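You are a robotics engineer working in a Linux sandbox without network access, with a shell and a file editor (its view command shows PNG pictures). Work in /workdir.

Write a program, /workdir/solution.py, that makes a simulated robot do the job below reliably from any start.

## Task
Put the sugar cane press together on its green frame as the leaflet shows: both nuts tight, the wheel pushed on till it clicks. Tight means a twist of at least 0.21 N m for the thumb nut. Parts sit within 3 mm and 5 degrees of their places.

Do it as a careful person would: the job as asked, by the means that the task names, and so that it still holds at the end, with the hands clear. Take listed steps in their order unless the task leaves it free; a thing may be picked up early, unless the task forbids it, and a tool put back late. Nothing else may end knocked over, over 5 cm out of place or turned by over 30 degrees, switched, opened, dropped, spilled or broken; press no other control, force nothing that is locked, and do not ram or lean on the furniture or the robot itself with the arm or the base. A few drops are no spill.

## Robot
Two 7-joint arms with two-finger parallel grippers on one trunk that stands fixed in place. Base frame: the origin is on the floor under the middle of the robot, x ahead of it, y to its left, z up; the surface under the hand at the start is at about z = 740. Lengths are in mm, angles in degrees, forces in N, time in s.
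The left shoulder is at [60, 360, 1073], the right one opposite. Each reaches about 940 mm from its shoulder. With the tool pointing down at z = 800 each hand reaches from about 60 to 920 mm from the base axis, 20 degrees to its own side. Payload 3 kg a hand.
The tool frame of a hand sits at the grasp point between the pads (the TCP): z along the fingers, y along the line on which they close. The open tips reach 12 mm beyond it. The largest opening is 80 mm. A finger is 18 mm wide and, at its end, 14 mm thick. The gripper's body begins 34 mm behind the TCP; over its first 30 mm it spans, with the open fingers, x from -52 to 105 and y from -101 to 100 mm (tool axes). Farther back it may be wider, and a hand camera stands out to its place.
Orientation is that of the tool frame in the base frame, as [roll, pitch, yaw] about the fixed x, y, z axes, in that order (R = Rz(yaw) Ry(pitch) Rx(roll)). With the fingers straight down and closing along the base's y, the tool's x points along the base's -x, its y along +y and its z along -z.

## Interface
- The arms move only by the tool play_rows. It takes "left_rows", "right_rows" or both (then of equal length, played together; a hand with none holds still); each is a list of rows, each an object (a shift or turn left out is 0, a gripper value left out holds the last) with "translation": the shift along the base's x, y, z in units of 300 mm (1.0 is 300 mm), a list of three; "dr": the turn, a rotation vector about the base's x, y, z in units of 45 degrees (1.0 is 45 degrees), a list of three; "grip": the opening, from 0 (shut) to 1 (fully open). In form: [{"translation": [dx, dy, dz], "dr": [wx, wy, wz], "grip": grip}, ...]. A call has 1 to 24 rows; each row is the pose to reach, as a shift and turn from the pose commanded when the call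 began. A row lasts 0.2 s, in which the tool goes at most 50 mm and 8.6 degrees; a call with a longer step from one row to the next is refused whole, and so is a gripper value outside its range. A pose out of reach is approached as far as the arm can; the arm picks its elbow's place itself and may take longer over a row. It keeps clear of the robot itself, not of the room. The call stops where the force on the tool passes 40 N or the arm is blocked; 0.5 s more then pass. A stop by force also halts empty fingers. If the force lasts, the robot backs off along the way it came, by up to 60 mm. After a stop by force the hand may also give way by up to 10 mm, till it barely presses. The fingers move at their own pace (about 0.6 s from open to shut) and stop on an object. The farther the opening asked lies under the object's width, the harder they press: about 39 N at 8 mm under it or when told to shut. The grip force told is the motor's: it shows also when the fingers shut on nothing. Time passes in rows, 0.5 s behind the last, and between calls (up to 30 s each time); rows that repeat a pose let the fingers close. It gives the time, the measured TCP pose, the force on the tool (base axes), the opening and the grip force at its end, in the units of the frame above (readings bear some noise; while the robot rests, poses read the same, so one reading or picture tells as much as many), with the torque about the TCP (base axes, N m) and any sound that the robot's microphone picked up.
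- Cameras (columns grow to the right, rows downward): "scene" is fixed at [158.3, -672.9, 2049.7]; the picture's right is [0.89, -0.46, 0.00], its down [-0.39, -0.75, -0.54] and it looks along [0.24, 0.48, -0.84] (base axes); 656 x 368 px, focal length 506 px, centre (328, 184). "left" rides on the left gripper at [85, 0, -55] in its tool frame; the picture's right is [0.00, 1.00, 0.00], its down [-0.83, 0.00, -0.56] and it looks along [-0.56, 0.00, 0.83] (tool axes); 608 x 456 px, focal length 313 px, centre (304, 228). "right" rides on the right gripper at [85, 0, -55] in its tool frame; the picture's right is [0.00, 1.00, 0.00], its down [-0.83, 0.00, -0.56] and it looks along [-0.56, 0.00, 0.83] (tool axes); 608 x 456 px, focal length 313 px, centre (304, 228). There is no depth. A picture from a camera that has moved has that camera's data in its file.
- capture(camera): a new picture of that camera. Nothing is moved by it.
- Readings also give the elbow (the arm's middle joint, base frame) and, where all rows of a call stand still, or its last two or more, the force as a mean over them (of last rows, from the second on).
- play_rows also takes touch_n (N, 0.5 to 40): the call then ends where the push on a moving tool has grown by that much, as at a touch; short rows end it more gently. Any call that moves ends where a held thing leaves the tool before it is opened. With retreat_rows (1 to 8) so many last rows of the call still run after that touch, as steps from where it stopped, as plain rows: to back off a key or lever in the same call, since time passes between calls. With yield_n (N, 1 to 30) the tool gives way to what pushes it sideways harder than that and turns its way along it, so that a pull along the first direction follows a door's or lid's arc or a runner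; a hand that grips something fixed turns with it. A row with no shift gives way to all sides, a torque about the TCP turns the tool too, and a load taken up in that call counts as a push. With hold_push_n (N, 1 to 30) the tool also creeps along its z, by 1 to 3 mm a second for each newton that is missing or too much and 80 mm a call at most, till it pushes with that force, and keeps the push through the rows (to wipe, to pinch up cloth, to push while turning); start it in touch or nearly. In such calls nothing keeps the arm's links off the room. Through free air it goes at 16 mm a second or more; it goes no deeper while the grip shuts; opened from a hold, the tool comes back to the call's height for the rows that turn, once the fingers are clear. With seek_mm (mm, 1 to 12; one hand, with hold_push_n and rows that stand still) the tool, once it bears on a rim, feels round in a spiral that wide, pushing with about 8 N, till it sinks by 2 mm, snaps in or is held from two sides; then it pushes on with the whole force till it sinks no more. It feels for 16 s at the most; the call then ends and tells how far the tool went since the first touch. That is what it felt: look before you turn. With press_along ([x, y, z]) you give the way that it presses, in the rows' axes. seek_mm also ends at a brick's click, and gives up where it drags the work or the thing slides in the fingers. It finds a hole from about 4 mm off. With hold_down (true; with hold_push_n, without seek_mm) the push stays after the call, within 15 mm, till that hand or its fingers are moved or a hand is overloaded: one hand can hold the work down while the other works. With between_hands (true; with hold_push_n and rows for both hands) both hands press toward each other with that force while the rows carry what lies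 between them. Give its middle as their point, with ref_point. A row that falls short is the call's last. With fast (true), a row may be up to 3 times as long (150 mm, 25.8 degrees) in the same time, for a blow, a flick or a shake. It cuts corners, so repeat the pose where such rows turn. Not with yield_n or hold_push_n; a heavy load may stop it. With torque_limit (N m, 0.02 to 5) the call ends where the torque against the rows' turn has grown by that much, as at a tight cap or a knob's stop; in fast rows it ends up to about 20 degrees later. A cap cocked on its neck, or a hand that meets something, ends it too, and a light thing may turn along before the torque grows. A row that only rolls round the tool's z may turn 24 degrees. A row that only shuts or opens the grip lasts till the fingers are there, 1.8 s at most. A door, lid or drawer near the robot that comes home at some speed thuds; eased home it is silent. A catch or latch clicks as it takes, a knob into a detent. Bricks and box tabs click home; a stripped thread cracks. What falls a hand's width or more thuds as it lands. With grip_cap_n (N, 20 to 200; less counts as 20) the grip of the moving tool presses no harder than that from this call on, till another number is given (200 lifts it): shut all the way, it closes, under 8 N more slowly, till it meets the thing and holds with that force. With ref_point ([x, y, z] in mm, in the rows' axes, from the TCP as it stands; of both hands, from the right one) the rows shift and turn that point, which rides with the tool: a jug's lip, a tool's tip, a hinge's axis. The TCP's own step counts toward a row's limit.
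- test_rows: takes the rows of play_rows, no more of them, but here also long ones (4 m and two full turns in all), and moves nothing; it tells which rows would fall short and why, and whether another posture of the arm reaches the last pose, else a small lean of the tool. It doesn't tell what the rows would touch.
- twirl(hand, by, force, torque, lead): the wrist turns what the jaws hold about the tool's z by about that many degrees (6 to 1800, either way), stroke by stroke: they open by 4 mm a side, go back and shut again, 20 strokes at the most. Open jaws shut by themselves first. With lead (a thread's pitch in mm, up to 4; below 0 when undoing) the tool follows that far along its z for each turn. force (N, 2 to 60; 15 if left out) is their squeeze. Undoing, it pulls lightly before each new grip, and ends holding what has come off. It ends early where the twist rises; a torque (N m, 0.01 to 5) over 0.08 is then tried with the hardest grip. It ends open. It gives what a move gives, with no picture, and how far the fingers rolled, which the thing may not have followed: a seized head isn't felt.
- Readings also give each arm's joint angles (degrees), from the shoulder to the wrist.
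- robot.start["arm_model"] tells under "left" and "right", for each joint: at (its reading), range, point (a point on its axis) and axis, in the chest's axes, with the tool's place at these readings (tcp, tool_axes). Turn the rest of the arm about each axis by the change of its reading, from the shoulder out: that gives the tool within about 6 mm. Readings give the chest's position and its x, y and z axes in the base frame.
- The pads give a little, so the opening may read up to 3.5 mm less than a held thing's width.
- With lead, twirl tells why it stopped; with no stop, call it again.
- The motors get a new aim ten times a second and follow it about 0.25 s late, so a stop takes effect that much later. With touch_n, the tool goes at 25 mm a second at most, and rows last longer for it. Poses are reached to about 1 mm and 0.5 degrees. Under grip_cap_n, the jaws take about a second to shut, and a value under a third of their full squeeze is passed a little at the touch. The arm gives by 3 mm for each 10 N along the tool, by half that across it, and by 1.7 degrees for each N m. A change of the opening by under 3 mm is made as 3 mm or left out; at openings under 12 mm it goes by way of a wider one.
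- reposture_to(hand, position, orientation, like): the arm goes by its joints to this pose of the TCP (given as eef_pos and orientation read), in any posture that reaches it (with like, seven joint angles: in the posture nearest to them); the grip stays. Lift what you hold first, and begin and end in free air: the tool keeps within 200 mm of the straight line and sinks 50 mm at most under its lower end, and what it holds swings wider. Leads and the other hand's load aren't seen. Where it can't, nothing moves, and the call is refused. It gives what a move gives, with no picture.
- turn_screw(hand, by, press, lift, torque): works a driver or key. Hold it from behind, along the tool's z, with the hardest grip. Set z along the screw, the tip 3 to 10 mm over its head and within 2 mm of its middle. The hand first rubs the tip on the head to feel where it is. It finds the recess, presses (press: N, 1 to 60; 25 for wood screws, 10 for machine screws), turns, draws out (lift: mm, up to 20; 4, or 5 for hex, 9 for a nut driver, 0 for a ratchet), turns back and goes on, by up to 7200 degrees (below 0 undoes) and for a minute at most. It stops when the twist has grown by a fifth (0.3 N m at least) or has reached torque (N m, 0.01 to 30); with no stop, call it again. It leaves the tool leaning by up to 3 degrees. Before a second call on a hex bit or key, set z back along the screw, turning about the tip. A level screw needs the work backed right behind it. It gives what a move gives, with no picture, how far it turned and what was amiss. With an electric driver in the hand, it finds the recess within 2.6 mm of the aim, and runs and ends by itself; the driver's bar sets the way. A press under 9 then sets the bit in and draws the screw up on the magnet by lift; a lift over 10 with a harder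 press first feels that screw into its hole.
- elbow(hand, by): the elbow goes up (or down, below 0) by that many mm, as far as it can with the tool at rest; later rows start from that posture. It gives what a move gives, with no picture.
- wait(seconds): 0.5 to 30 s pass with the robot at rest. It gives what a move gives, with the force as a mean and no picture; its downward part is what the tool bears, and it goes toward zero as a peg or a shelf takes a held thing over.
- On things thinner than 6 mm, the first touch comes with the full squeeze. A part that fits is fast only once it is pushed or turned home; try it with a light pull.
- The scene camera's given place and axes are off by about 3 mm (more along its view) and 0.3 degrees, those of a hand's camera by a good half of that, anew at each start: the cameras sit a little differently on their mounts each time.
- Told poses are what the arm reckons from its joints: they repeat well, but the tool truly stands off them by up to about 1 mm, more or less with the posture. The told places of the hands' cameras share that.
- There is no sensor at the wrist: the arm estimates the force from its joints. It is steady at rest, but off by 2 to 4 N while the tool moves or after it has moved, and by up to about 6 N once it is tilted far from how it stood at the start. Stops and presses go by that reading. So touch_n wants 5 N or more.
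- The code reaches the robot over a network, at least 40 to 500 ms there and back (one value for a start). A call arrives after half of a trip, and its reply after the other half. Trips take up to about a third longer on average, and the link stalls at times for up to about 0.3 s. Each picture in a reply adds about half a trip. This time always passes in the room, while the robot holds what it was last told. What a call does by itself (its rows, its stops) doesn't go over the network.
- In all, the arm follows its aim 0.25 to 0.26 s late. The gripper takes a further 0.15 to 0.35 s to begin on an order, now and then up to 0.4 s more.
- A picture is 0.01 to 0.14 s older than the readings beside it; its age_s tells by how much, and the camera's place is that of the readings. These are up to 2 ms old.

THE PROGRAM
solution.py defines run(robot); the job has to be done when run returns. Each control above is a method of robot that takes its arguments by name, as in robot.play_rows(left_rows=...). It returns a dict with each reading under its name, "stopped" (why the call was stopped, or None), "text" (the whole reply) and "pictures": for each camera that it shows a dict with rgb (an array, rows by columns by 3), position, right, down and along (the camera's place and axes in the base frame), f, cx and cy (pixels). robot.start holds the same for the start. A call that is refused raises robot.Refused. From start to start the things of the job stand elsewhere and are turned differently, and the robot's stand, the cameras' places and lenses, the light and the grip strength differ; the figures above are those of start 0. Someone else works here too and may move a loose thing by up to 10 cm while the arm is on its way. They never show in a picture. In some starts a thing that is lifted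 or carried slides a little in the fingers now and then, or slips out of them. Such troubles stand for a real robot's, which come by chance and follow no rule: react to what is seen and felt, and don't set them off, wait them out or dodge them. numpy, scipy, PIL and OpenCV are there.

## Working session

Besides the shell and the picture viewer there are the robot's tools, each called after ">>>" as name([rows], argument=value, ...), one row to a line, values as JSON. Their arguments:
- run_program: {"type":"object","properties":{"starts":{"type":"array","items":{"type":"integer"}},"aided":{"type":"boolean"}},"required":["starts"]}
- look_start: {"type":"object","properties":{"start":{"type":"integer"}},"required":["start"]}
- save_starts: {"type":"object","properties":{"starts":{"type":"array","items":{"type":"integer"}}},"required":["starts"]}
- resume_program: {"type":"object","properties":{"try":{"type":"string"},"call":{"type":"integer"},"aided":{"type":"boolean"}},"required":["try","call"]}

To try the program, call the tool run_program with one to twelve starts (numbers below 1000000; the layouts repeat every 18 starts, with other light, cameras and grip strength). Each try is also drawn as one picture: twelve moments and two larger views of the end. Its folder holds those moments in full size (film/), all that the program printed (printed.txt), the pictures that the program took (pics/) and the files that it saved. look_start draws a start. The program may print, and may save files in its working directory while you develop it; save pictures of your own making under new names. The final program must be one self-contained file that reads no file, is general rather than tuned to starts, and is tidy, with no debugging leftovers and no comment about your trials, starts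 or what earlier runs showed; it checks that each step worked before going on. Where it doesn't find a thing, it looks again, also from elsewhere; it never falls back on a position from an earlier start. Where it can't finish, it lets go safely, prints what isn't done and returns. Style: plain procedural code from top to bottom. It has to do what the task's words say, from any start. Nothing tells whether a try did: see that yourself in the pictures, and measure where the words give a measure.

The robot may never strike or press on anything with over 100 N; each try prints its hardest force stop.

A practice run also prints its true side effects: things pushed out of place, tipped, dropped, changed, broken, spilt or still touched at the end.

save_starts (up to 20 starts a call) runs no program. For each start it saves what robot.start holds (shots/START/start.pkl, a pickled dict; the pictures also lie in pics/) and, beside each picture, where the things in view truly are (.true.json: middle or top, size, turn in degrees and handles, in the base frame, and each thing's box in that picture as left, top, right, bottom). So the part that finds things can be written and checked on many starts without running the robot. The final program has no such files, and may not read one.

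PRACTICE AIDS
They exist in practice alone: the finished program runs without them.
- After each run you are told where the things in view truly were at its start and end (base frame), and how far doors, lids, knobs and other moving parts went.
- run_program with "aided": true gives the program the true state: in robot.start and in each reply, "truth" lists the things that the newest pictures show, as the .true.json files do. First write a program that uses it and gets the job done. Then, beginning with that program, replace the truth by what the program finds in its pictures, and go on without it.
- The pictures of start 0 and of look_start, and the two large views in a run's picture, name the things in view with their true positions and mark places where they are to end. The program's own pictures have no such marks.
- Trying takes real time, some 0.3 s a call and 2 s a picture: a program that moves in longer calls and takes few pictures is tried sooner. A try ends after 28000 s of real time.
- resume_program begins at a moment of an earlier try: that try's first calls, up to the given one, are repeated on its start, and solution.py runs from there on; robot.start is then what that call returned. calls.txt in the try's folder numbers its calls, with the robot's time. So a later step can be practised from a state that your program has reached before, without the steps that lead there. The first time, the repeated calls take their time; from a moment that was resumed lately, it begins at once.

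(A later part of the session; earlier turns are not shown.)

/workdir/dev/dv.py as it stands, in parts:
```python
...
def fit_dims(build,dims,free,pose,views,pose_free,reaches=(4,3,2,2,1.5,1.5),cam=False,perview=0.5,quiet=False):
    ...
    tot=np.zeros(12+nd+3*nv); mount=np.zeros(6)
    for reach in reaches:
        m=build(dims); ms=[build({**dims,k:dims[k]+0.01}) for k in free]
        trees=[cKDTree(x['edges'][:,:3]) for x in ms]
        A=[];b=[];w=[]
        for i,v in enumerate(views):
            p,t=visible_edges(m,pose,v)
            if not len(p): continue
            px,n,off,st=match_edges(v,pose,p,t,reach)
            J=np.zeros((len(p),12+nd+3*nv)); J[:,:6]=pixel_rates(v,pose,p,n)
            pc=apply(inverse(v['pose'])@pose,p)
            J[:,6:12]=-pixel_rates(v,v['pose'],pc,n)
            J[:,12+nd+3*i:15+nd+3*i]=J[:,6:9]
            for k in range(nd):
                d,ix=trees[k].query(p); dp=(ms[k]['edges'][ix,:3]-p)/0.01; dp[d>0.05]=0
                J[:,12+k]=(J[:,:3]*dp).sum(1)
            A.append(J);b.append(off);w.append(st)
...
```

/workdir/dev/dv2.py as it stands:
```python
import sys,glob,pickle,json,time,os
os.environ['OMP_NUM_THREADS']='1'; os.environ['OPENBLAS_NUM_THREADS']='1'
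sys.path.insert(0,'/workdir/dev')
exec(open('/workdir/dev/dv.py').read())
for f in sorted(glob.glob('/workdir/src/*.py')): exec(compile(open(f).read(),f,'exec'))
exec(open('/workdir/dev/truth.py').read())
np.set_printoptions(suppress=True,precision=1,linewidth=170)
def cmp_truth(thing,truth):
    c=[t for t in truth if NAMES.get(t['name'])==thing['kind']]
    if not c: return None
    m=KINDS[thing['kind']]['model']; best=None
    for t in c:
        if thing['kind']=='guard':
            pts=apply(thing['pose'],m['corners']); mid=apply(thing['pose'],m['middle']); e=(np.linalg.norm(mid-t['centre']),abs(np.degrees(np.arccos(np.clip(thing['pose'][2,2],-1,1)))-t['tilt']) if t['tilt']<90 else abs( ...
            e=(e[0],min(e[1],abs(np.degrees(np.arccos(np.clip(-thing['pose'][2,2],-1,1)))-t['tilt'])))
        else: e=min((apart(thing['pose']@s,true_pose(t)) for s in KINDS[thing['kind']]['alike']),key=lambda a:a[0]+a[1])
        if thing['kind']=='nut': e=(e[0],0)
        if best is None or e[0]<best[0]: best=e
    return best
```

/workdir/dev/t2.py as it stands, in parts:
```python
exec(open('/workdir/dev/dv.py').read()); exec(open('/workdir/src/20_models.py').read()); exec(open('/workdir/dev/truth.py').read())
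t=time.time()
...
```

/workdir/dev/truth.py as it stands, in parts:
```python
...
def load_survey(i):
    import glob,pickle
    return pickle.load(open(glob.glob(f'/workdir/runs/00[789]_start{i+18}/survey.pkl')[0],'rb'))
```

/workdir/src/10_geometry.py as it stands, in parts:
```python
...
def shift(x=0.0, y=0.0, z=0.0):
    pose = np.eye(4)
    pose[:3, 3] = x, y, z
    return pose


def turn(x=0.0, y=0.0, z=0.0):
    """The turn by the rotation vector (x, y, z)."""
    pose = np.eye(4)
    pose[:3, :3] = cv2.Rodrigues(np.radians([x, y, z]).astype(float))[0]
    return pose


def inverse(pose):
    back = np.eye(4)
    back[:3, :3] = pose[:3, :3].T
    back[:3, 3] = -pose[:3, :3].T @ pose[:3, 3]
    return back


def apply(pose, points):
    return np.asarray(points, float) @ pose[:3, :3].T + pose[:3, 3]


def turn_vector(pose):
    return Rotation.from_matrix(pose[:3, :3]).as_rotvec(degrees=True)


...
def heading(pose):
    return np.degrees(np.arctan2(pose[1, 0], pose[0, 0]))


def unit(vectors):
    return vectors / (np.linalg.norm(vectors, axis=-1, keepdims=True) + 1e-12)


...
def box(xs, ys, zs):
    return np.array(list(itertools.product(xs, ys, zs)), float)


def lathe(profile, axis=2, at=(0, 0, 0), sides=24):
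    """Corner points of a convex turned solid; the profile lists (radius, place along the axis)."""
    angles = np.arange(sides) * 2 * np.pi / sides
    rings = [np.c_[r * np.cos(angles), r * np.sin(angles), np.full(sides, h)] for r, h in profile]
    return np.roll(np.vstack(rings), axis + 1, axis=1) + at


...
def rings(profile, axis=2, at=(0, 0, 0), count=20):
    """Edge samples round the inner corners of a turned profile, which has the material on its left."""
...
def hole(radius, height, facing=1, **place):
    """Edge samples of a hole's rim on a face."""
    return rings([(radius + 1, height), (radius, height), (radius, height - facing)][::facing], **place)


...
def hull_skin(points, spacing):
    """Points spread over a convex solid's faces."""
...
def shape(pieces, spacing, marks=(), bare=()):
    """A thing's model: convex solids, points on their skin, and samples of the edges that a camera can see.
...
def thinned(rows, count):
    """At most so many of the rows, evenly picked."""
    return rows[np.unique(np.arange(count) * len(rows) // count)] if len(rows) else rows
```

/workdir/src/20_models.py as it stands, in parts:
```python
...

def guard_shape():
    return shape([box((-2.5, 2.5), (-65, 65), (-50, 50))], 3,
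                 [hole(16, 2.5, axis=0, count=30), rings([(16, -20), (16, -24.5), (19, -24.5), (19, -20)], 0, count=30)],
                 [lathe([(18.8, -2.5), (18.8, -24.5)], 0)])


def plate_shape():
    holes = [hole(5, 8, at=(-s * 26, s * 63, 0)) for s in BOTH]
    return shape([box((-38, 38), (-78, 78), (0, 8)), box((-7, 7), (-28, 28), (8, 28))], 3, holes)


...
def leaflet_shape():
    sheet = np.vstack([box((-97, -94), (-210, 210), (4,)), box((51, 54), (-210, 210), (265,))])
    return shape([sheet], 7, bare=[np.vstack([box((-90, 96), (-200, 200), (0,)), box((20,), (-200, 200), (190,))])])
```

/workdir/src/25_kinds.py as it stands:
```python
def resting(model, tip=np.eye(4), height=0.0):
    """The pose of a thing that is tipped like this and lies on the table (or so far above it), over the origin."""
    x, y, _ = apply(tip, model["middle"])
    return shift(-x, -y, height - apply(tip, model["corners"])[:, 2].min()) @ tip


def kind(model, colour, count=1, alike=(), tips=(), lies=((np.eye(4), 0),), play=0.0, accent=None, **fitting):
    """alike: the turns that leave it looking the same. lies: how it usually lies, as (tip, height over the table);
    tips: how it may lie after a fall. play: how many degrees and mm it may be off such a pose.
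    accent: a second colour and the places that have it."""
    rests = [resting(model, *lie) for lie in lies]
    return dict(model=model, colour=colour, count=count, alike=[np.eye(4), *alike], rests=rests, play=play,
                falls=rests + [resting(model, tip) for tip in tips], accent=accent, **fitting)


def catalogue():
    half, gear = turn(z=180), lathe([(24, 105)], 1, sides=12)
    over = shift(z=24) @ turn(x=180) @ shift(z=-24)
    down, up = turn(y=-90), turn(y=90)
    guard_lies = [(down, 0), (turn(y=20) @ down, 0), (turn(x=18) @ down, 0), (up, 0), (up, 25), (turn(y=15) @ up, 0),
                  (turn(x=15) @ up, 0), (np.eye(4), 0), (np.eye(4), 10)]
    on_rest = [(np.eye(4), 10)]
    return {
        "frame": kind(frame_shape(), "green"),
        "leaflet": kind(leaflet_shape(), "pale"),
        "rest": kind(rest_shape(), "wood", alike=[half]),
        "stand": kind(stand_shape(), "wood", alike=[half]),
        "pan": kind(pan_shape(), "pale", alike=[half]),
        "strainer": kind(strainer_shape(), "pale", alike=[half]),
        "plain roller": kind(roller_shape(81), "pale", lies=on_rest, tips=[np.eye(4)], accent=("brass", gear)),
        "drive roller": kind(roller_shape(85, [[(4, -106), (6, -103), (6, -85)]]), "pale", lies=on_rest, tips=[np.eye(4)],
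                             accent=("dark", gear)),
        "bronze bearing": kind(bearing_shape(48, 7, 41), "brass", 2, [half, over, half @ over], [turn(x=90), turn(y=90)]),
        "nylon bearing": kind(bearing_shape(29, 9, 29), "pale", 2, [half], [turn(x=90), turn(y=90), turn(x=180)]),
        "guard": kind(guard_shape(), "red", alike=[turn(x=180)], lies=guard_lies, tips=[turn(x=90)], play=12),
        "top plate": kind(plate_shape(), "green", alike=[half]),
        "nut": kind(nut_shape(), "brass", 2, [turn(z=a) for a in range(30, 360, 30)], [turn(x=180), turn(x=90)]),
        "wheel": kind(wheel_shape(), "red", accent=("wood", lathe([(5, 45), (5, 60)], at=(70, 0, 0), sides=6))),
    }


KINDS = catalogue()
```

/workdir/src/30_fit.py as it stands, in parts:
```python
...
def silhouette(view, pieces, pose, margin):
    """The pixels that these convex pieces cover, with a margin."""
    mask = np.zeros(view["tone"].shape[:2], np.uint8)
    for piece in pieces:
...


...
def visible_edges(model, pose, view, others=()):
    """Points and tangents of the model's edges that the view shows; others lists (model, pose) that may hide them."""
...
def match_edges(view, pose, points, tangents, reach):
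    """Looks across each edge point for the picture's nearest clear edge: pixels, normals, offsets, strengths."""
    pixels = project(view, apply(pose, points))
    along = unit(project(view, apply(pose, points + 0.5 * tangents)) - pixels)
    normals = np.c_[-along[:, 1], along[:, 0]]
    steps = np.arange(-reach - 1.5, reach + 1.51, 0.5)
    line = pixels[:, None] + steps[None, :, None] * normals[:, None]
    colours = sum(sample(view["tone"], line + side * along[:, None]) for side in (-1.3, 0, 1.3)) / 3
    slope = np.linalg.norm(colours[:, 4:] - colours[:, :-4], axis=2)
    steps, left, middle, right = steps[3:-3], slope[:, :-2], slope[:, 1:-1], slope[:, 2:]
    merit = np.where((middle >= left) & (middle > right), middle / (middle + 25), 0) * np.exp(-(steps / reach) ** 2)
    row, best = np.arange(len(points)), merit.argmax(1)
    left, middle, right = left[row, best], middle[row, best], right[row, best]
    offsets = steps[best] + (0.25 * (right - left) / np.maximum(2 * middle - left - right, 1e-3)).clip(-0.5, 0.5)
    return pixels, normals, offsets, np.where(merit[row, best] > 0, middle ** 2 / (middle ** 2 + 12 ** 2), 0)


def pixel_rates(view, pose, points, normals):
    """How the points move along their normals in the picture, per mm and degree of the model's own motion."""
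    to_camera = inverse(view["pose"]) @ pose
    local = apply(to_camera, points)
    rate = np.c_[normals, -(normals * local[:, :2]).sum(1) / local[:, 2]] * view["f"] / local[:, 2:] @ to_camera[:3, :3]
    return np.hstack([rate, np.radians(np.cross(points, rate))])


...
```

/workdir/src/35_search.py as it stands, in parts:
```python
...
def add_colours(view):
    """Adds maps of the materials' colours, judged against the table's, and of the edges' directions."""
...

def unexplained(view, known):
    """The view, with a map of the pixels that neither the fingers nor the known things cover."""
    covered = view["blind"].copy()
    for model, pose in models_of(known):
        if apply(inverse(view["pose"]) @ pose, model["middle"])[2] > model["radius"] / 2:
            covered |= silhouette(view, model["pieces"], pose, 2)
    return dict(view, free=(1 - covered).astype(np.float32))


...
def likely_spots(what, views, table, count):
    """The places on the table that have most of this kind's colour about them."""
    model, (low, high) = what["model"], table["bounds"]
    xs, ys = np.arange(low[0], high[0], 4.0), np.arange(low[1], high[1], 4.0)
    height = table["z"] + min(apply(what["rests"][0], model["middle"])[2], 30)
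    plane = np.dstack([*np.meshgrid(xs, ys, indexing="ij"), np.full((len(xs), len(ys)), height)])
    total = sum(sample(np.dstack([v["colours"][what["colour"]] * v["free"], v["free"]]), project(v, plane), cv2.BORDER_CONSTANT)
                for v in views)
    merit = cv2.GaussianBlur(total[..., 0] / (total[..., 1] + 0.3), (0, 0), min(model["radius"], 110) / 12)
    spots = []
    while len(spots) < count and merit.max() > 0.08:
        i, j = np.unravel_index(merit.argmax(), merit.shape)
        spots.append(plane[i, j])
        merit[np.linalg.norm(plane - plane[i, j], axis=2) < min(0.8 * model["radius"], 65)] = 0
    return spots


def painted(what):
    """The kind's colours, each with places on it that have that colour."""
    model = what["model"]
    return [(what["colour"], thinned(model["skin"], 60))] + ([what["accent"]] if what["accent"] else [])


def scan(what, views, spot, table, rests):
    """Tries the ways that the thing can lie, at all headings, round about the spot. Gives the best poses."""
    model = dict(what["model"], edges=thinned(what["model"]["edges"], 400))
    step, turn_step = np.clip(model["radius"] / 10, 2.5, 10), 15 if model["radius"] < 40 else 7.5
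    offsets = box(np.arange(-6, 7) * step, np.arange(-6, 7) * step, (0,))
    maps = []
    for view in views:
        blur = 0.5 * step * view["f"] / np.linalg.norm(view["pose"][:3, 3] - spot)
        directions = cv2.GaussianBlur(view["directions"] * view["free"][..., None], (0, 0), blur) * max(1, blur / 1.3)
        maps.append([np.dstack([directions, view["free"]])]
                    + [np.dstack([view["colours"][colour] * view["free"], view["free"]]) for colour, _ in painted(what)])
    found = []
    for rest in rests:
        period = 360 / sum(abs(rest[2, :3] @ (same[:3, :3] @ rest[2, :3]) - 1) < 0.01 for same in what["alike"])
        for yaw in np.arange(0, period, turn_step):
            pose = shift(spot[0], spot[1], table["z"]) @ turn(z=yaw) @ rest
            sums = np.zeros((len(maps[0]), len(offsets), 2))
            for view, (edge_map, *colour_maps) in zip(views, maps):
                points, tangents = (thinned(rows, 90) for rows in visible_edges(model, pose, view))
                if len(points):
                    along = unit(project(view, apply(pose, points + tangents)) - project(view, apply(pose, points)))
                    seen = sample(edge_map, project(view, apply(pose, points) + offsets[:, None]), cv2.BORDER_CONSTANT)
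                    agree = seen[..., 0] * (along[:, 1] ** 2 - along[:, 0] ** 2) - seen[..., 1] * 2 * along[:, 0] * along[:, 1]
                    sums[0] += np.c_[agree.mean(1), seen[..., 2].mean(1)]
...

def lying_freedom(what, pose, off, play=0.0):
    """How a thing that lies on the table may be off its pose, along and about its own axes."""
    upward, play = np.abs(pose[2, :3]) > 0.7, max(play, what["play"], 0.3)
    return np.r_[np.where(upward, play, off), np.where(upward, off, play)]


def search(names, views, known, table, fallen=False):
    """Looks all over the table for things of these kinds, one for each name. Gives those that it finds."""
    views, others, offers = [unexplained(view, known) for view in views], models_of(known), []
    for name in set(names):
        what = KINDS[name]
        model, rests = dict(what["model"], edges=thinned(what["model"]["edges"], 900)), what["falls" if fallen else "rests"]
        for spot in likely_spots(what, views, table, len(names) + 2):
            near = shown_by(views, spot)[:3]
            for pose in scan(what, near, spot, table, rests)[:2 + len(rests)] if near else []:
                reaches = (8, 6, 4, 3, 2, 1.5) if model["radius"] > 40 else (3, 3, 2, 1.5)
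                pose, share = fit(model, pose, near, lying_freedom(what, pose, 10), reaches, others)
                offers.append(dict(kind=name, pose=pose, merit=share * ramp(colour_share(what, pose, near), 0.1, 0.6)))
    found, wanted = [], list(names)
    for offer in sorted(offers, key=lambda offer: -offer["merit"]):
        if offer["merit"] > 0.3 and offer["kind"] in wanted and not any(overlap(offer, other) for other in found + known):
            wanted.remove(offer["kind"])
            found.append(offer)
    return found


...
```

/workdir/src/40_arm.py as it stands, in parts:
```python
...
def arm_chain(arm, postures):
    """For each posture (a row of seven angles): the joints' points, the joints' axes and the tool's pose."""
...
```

View /workdir/pics/a.png

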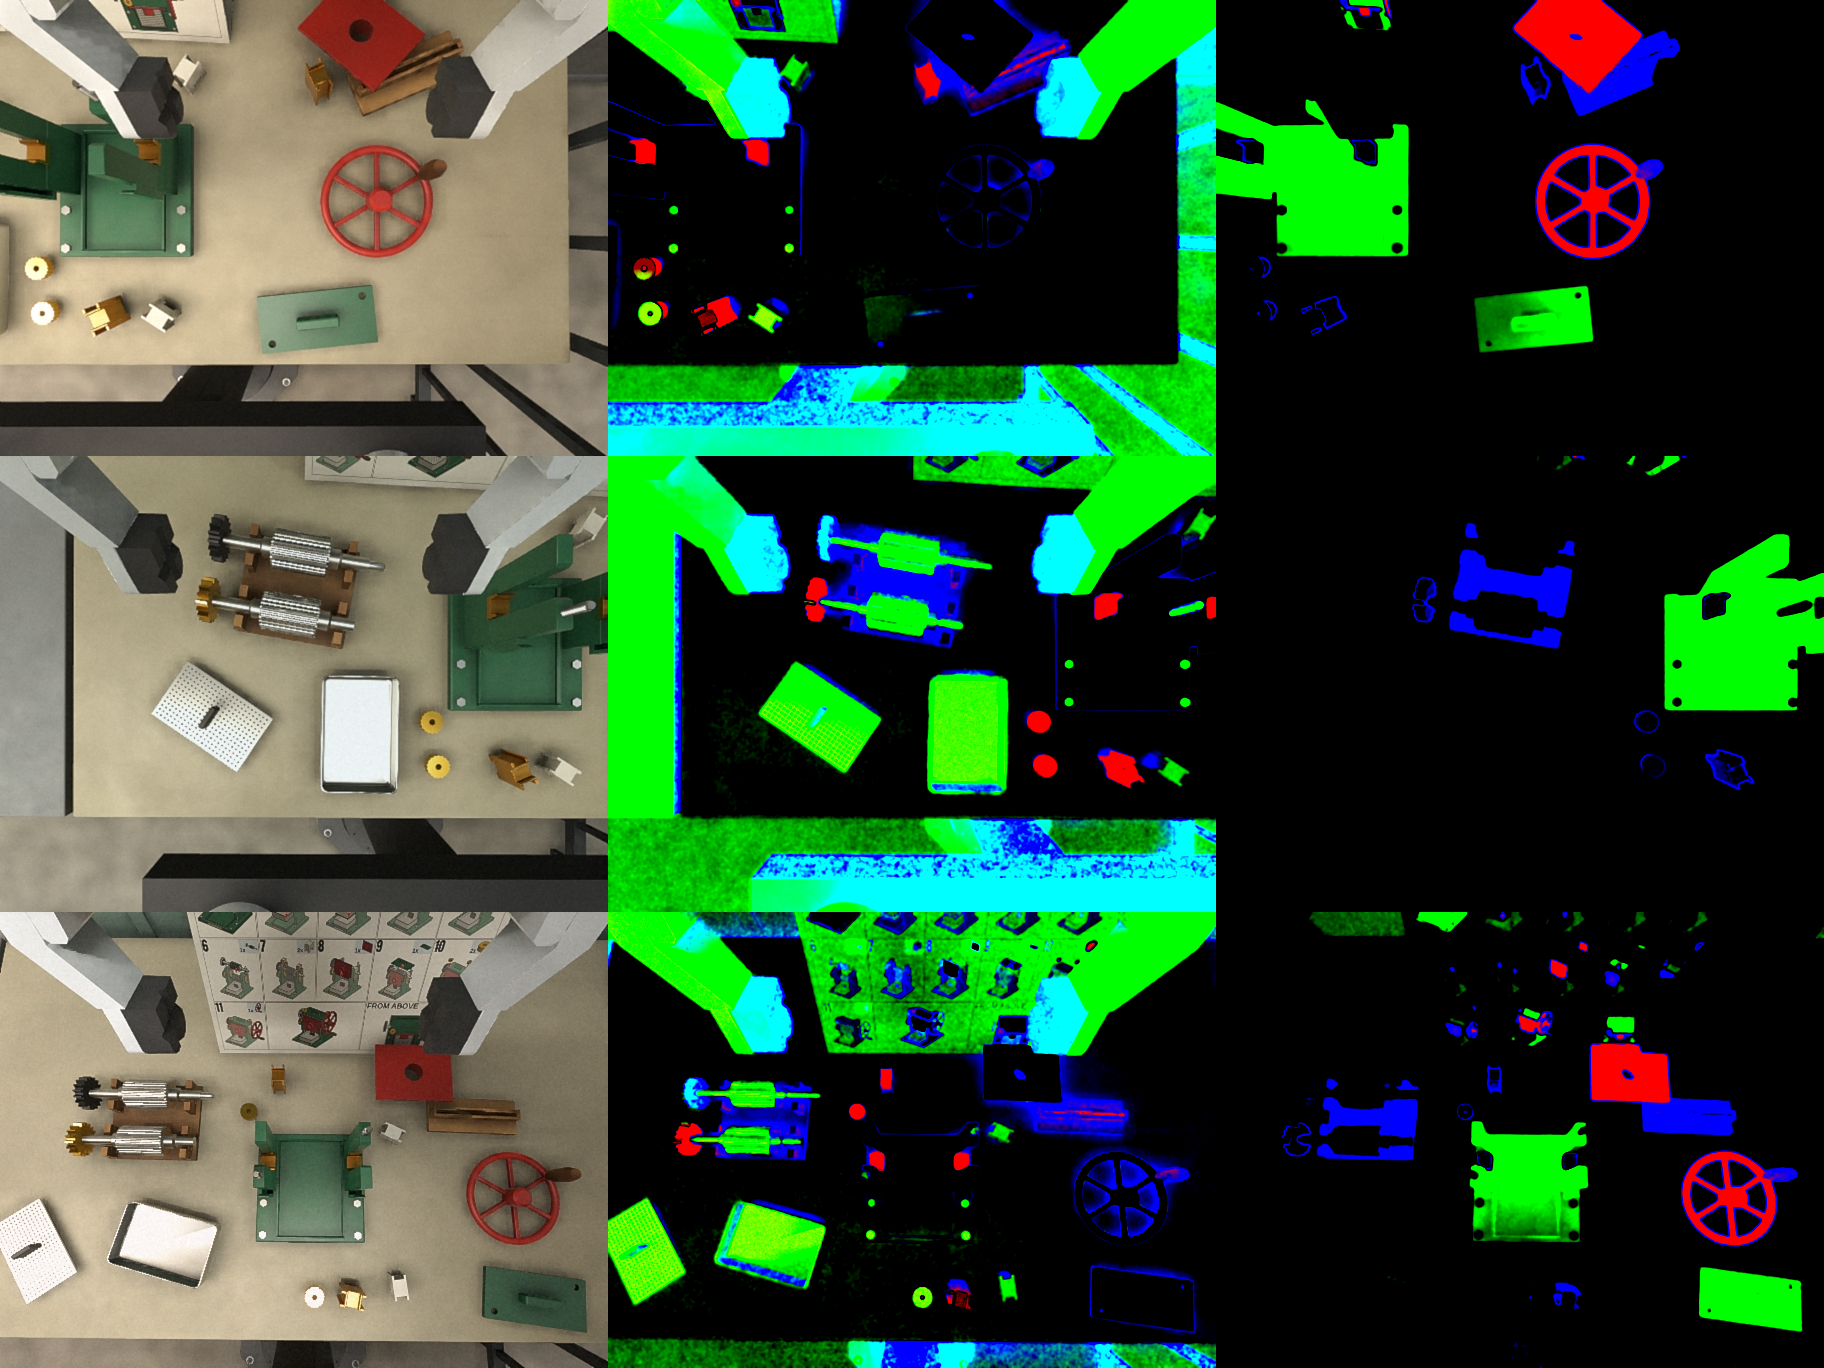

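```bash
cd /workdir
python3 - <<'E'
s=open('src/30_fit.py').read()
a=s.index('def pixel_rates(')
s=s[:a]+'''def pixel_rates(view, pivot, points, normals):
    """How points (in the pivot's axes) move along their normals in the picture, per mm and degree about the pivot."""
    to_camera = inverse(view["pose"]) @ pivot
    local = apply(to_camera, points)
    rate = np.c_[normals, -(normals * local[:, :2]).sum(1) / local[:, 2]] * view["f"] / local[:, 2:] @ to_camera[:3, :3]
    return np.hstack([rate, np.radians(np.cross(points, rate))])


def fit(model, pose, views, freedom, reaches=(6, 4, 3, 2, 1.5), others=(), pivot=None):
    """Lays the model's edges on those of the pictures. freedom tells how far the pose may be off, along and about
    the pivot's axes (if none is given: the base's, at the model's middle). Gives the pose and the share of edge
    points that found an edge."""
    pivot = shift(*apply(pose, model["middle"])) if pivot is None else pivot
    local, moved, stiffness, share = inverse(pivot) @ pose, np.eye(4), 1 / np.maximum(freedom, 1e-4) ** 2, 0.0
    for reach in reaches:
        rates, offsets, strengths = [], [], []
        for view in views:
            points, tangents = visible_edges(model, pose, view, others)
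            if len(points):
                normals, offset, strength = match_edges(view, pose, points, tangents, reach)
                rates.append(pixel_rates(view, pivot @ moved, apply(local, points), normals))
                offsets.append(offset)
                strengths.append(strength)
        if sum(map(len, offsets)) < 12:
            return pose, 0.0
        rates, offsets, strengths = np.vstack(rates), np.hstack(offsets), np.hstack(strengths)
        gone, step = np.r_[moved[:3, 3], turn_vector(moved)], np.zeros(6)
        for width in (1.0, 0.6, 0.4, 0.3, 0.3):
            weights = strengths / (1 + ((offsets - rates @ step) / (width * reach)) ** 2) ** 2 / 2
            step = np.linalg.solve(rates.T * weights @ rates + np.diag(stiffness), rates.T * weights @ offsets - stiffness * gone)
        moved = moved @ shift(*step[:3]) @ turn(*step[3:])
        pose = pivot @ moved @ local
        share = np.mean(strengths * np.exp(-(offsets - rates @ step) ** 2))
    return pose, share
'''
s=s.replace("nearest clear edge: pixels, normals, offsets, strengths","nearest clear edge: normals, offsets, strengths").replace("    return pixels, normals, offsets, np.where","    return normals, offsets, np.where")
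open('src/30_fit.py','w').write(s)
s=open('dev/dv.py').read().replace("px,n,off,st=match_edges","n,off,st=match_edges"); open('dev/dv.py','w').write(s)

s=open('src/35_search.py').read()
s=s.replace('''def unexplained(view, known):
    """The view, with a map of the pixels that neither the fingers nor the known things cover."""
    covered = view["blind"].copy()
''','''def unexplained(view, known, table):
    """The view, with a map of the pixels on the table that neither the fingers nor the known things cover."""
    if "colours" not in view:
        add_colours(view)
    top = box(*(np.linspace(low, high, 30) for low, high in zip(table["low"], table["high"])), (table["z"],))
    covered = view["blind"] | 1 - silhouette(view, [top[apply(inverse(view["pose"]), top)[:, 2] > 30]], np.eye(4), 0)
''')
s=s.replace('''    model, (low, high) = what["model"], table["bounds"]
    xs, ys = np.arange(low[0], high[0], 4.0), np.arange(low[1], high[1], 4.0)
''','''    model = what["model"]
    xs, ys = (np.arange(low + 15, high - 15, 4.0) for low, high in zip(table["low"], table["high"]))
''')
a=s.index('def painted('); b=s.index('def scan(')
s=s[:a]+s[b:]
s=s.replace("painted(what)",'what["paint"]')
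s=s.replace('''    step, turn_step = np.clip(model["radius"] / 10, 2.5, 10), 15 if model["radius"] < 40 else 7.5
    offsets = box(np.arange(-6, 7) * step, np.arange(-6, 7) * step, (0,))
''','''    step, turn_step = np.clip(model["radius"] / 10, 2.5, 10), np.clip(700 / model["radius"], 3, 15)
    offsets = np.arange(-(count := max(6, int(model["radius"] / 17))), count + 1) * step
    offsets = box(offsets, offsets, (0,))
''')
s=s.replace('''        for yaw in np.arange(0, period, turn_step):
''','''        for yaw in np.arange(-30, 31, turn_step) if what["faces_robot"] else np.arange(0, period, turn_step):
''')
a=s.index('def lying_freedom('); b=s.index('def search(')
s=s[:a]+'''def lying_freedom(what, off):
    """How far a thing that lies on the table may be off its pose, along and about the base's axes."""
    play = max(what["play"], 0.5)
    return np.array([off, off, play, play, play, off])


'''+s[b:]
s=s.replace("lying_freedom(what, pose, 10)","lying_freedom(what, 10)").replace("[unexplained(view, known) for","[unexplained(view, known, table) for")
s=s.replace("for name in set(names):","for name in sorted(set(names)):")
open('src/35_search.py','w').write(s)

s=open('src/25_kinds.py').read()
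a=s.index('def kind('); b=s.index('def catalogue(')
s=s[:a]+'''def kind(model, colour, alike=(), tips=(), lies=((np.eye(4), 0),), play=0.0, accent=None, faces_robot=False):
    """alike: the turns that leave it looking the same. lies: how it usually lies, as (tip, height over the table);
    tips: how it may lie after a fall. play: how many degrees and mm it may be off such a pose.
    accent: a second colour and the places that have it."""
    rests = [resting(model, *lie) for lie in lies]
    sizes = [ConvexHull(piece).area for piece in model["pieces"]]
    places = np.vstack([thinned(hull_skin(0.6 * piece + 0.4 * piece.mean(0), 3), 1 + int(60 * size / sum(sizes)))
                        for piece, size in zip(model["pieces"], sizes)])
    if accent:
        places = places[np.linalg.norm(places - accent[1].mean(0), axis=1) > 22]
    return dict(model=model, colour=colour, paint=[(colour, places)] + [accent] * bool(accent), alike=[np.eye(4), *alike],
                rests=rests, falls=rests + [resting(model, tip) for tip in tips], play=play, faces_robot=faces_robot)


'''+s[b:]
s=s.replace('"green"),\n        "leaflet": kind(leaflet_shape(), "pale"),','"green", faces_robot=True),\n        "leaflet": kind(leaflet_shape(), "pale", faces_robot=True),').replace('"brass", 2, ','"brass", ').replace('"pale", 2, ','"pale", ').replace("lathe([(24, 105)], 1, sides=12)","lathe([(19, 105)], 1, sides=12)")
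open('src/25_kinds.py','w').write(s)
s=open('src/20_models.py').read()
a=s.index('def guard_shape('); b=s.index('def plate_shape(')
s=s[:a]+'''def guard_shape():
    rims = [hole(16, 2.5, axis=0, count=30), rings([(16, -20), (16, -24.5), (19, -24.5), (19, -20)], 0, count=30)]
    model = shape([box((-2.5, 2.5), (-65, 65), (-50, 50))], 3, rims, [lathe([(18.8, -2.5), (18.8, -24.5)], 0)])
    return dict(model, skin=np.vstack([model["skin"][np.hypot(*model["skin"][:, 1:].T) > 16], rims[0][:, :3]]))


'''+s[b:]
open('src/20_models.py','w').write(s)
E
cat > src/42_hand.py <<'E'


# ---------------------------------------------------------------- the hand, its camera and the room they need

HANDS = ("left", "right")
DOWN = np.diag([-1.0, 1, -1, 1])
MOUNT = shift(85.2, 0, -54.5) @ turn(-26.81, -26.81, 87.08)


def block(xs, ys, zs):
    """A box as its pose and half sizes."""
    return shift(*np.mean([xs, ys, zs], axis=1)), np.abs(np.diff([xs, ys, zs]).ravel()) / 2


def finger_blocks(opening):
    layers = [((-9.2, 9.2), 0, 14.4, (-4, 12.3)), ((-10, 10), 1, 21, (-12, -4)), ((-10.5, 10.5), 1, 28, (-34, -12))]
    return [block(xs, (s * (opening / 2 + inner), s * (opening / 2 + outer)), zs) for xs, inner, outer, zs in layers for s in BOTH]


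def hand_blocks(opening):
    """The hand as boxes in the tool's axes: fingers, body, plug, wrist, the camera's stalk and the camera."""
    return finger_blocks(opening) + [
        block((-22, 22), (-103, 103), (-105, -34)), block((-52.5, -20), (-17, 17), (-79, -42)),
        block((-44, 44), (-44, 44), (-190, -100)), block((-75, 0), (-78, 78), (-142, -110)),
        (shift(55, 0, -81) @ turn(y=-20), np.array([34, 6, 6])), (shift(93, 0, -66) @ turn(y=-34), np.array([15, 17, 15]))]


def part_block(model, pose):
    low, high = model["corners"].min(0), model["corners"].max(0)
    return pose @ shift(*(low + high) / 2), (high - low) / 2


def block_corners(blocks):
    return [apply(pose, box(BOTH, BOTH, BOTH) * half) for pose, half in blocks]


def block_gaps(blocks, poses, points, most=30.0):
    """For each pose of the blocks, the gap between them and the nearest of the points (up to a most)."""
    backs, halves = np.array([inverse(pose) for pose, _ in blocks]), np.array([half for _, half in blocks])
    corners, gaps = np.vstack(block_corners(blocks)), []
    for pose in poses:
        placed = apply(pose, corners)
        near = points[((points > placed.min(0) - most) & (points < placed.max(0) + most)).all(1)]
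        to_blocks = backs @ inverse(pose)
        beyond = np.abs(near @ to_blocks[:, :3, :3].transpose(0, 2, 1) + to_blocks[:, None, :3, 3]) - halves[:, None]
        gaps.append((np.linalg.norm(beyond.clip(0), axis=2) + beyond.max(2).clip(None, 0)).min(initial=most))
    return np.array(gaps)


def arm_balls(arm, postures):
    """Balls that enclose the arm down to the wrist, for each posture: their centres and radii."""
    points, axes, tools = arm_chain(arm, postures)
    shoulder, elbow, wrist, flange = (points[:, j] for j in (1, 3, 4, 6))
    balls = [(shoulder + t * (elbow - shoulder), 85) for t in (0.5, 1)] + [(elbow + t * (wrist - elbow), 75) for t in (0.25, 0.5, 0.75)]
    balls += [(wrist + side * 50 * axes[:, 5], 62) for side in BOTH] + [(flange + t * tools[:, :3, 2], 55) for t in (-30, 30)]
    return np.stack([centre for centre, _ in balls], axis=1), np.array([radius for _, radius in balls])


def pads_shape():
    """The edges of the finger pads that the hand's own camera sees when the fingers are wide open."""
    lines = [((7.94, 41, 10.59), (7.94, 49, 10.82)), ((7.94, 50.11, 9.75), (7.94, 50.2, -3.25)), ((5.94, 49.15, -4.45), (-8.06, 49.15, -4.45)),
             ((-10.06, 42, -4.18), (-10.06, 48.5, -4.39)), ((-10.06, 40.8, -3.25), (-10.06, 40.8, 1.75))]
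    rows = [np.r_[point, unit(ends[1] - ends[0]), 1, 0, 0, 0, 0, -1]
            for s in BOTH for ends in np.array(lines) * (1, s, 1) for point in np.linspace(*ends, 12)]
    return dict(edges=np.array(rows), middle=np.zeros(3), radius=0.0)


def make_view(picture, opening, mount_error):
    """A hand camera's picture, made ready for fitting. The tool's pose comes with it."""
    told = shift(*picture["position"])
    told[:3, :3] = Rotation.from_matrix(np.c_[picture["right"], picture["down"], picture["along"]]).as_matrix()
    tool = told @ inverse(MOUNT)
    view = dict(tool=tool, pose=tool @ mount_error @ MOUNT, f=picture["f"], centre=np.array([picture["cx"], picture["cy"]]) - 0.5,
                rgb=picture["rgb"], tone=cv2.GaussianBlur((255 * (picture["rgb"] / 255) ** 0.7).astype(np.float32), (0, 0), 0.6))
    view["blind"] = silhouette(view, block_corners(finger_blocks(opening)), tool, 2)
    return view


def find_mount_error(pictures):
    """How far the camera sits off its place on the hand, told from where it sees the open fingers."""
    views = [make_view(picture, 80, np.eye(4)) for picture in pictures]
    views = [dict(view, pose=MOUNT, blind=0 * view["blind"]) for view in views]
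    tries = [fit(pads_shape(), shift(*off), views, np.array([5, 5, 5, 0, 0, 0]), (6, 4, 2, 1.5))
             for off in box((-2.5, 0, 2.5), (-2, 0, 2), (-2, 0, 2))]
    pads, share = max(tries, key=lambda entry: entry[1])
    return inverse(pads) if share > 0.5 else np.eye(4)
E
cat > dev/t_search.py <<'E'
exec(open('/workdir/dev/dv2.py').read())
GROUPS=[['leaflet'],['wheel','guard'],['top plate'],['pan','strainer'],['plain roller','drive roller'],['rest','stand'],['bronze bearing']*2+['nut']*2,['nylon bearing']*2]
for i in map(int,sys.argv[1:]):
    d=load_survey(i); t0=time.time(); truth={}
    err={h:find_mount_error([d['start']['pictures'][h],d[s]['pic']]) for h,s in (('left','s3'),('right','s0'))}
    views=[make_view(d[f's{s}']['pic'],80,err[d[f's{s}']['hand']]) for s in range(5)]
    for s in range(5):
        for t in d[f's{s}']['truth']: truth[t['name'],tuple(t['centre'])]=t
    truth=list(truth.values())
    table=dict(z=740,low=(200,-350),high=(900,350))
    known=search(['frame'],views[:1],[],table)
    if not known: print(i,'NO FRAME'); continue
    F,sh=fit(KINDS['frame']['model'],known[0]['pose'],views,np.array([5,5,3,.1,.1,3])); known[0]['pose']=F
    table=dict(z=F[2,3],low=F[:2,3]+(-270,-590),high=F[:2,3]+(445,605))
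    out=f'{i} {err["left"][:3,3]}{err["right"][:3,3]} F{F[:3,3]} {heading(F):.1f} {sh:.2f} |'
    for g in GROUPS:
        f=search(g,views,known,table); known+=f
        if len(f)<len(g): out+=f' MISSING{[n for n in set(g) if g.count(n)>[a["kind"] for a in f].count(n)]}'
        for a in f:
            e=cmp_truth(a,truth); out+=f' {a["kind"][:3]}{a["merit"]*100:.0f}'+(f'!({e[0]:.0f},{e[1]:.0f})' if e and (e[0]>4 or e[1]>4) else '')
    print(out,f'{time.time()-t0:.0f}s',flush=True)
    pickle.dump(known,open(f'/workdir/dev/known{i}.pkl','wb'))
E
(python3 dev/t_search.py 0 1 2 3 4 5 6 7 8 > /tmp/a & python3 dev/t_search.py 9 10 11 12 13 14 15 16 17 > /tmp/b; wait; cat /tmp/a /tmp/b)
```

```text
0 [-2.3 -0.3  1.8][ 0.4  1.6 -0.7] F[615.   39.1 740.8] 0.1 0.58 | lea87 gua73 whe68 top69 str75 pan68 pla52 dri48 sta71 res62 nut74 nut67 bro59 bro57 nyl68 nyl63 28s
1 [ 0.5 -1.   1.2][ 1.3 -0.7 -1.6] F[514.5 -10.8 742.1] -0.0 0.58 | lea70 gua72 whe67 top66 pan79 str63 pla54 dri53 res63 sta62 MISSING['nut'] nut79 bro65 bro58 nyl70 nyl43 26s
2 [-0.2 -0.4  1.3][-1.3  0.2  2.1] F[514.7 -10.6 739.9] -0.3 0.54 | lea71 whe79 gua68 top73 pan78 str58 pla55 dri49 sta65 res57 bro62 nut61 nut59 bro59 nyl65 nyl57 26s
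3 [ 3.2 -0.  -3. ][-0.7  0.  -1.6] F[662.1  43.1 739.9] 0.1 0.53 | lea55 whe76 gua71!(5,1) top69 pan74 str59 pla49 dri37 sta70 res49 bro60!(4,0) nut56 bro54 nut47 MISSING['nylon bearing'] nyl45 21s
4 [ 0.5  1.  -2.7][-2.8  0.1  0.3] F[563.7  -9.1 739.7] 0.1 0.60 | lea79 gua75 whe70 top63 pan66 str64 dri48 pla42 sta64 res57 nut69 nut68 bro62 bro38 nyl63 nyl63 26s
5 [-1.3 -2.2  0.6][-0.9  0.2  0.3] F[ 513.6 -111.6  739.8] -0.2 0.59 | lea78 whe72 gua57!(4,0) top62 pan75!(5,0) str64 pla49 dri45 sta67 res59 nut66 bro62 bro62 nut50 nyl65 nyl58 25s
6 [-1.6 -0.2  1.9][ 0.9  0.3 -0.8] F[513.8 -58.4 739.9] -0.0 0.53 | lea82 whe76 gua63 top63 pan73 str55 pla52 dri47 sta72 res56 bro63 nut61 nut54 bro49 nyl49 nyl41 23s
7 [ 3.1 -0.9 -0.5][-0.6  1.6  1.4] F[564.9 -12.1 741.4] -0.4 0.55 | lea75 MISSING['wheel'] gua64 top68 pan73 str72 pla56 dri52 sta65!(4,0) res62 nut67 bro63 bro62 nut61 nyl64 nyl49 27s
8 [-1.  -0.7 -1.9][-0.3 -0.8  1.8] F[614.3 -10.  740.8] 0.3 0.58 | lea86 whe71 gua68!(4,0) top69 pan71 str68 dri52 pla43 sta68 res64 nut80 bro64 nut63 bro56 nyl74 nyl59 26s
9 [-0.1  0.3  1.2][ 1.9 -0.2 -2.4] F[566.   89.7 738.5] -0.0 0.59 | lea63!(5,0) gua75 whe75 top66 str78 pan69 dri47 pla45 sta67!(4,0) res56 nut74 nut65 bro61 bro59 nyl69 nyl66 24s
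10 [0.  0.2 1.9][ 1.7 -0.4 -1.5] F[563.9  38.  741.6] -0.0 0.47 | lea70 MISSING['wheel'] gua79 top67 pan72 str55 pla46 dri43 sta68 res51 nut72 bro57 nut54 bro40 nyl66 nyl64 26s
11 [0.8 0.5 0.3][ 1.1 -1.1  0.8] F[563.9 -58.7 740.8] 0.1 0.57 | lea79 whe76 gua68 top65 str83 pan73 pla52 dri49 sta68 res66 nut74 bro74 nut70 bro65 nyl72 nyl63 23s
12 [ 0.2 -1.3  0.3][0.1 0.3 3.1] F[664.1 -10.6 739.9] -0.4 0.56 | lea76 gua79!(4,1) whe78 top72 pan84 str77 pla57 dri55 sta72 res67 nut73 bro63 nut61 bro55 nyl66 nyl63 22s
13 [ 3.2  1.4 -3.9][-0.3  0.1 -0.1] F[514.4  39.9 741.4] 0.1 0.66 | lea89 gua82 whe76 top73 pan84 str72 pla58 dri55 res67 sta67 nut81 nut78 bro67 bro66 nyl75 nyl63 25s
14 [-0.9 -0.3  0.1][0.9 1.5 0.4] F[464.1  91.4 741.5] -0.0 0.57 | lea83 whe70 gua63 top67 str85 pan72 pla53 dri44 sta58 res58 MISSING['nut'] nut68 bro60 bro48 nyl67 nyl65 27s
15 [ 0.2 -0.4 -0.4][ 2.7 -2.4 -2.7] F[515.1 -11.3 738.6] 0.2 0.60 | lea81 gua82 whe74 top70 pan75!(4,0) str73 pla58 dri54 sta67!(5,0) res60 nut74 bro68 nut68 bro58 nyl77 nyl53 27s
16 [ 0.   0.4 -0.5][1.  2.4 1.3] F[665.4  -9.7 740.6] -0.0 0.61 | lea84 gua80 whe78 top75 pan80 str76 dri55 pla52 sta71 res68 nut74 nut72 bro69 bro68 nyl75 nyl74 26s
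17 [-2.9 -1.8  5.6][ 0.3 -0.3 -1.6] F[464.9  90.2 739.3] -0.5 0.54 | lea73 gua83 whe80 top76 pan81 str66 pla55 dri51 sta68 res58 MISSING['nut'] bro57 bro56 nyl79 nyl64 27s
```

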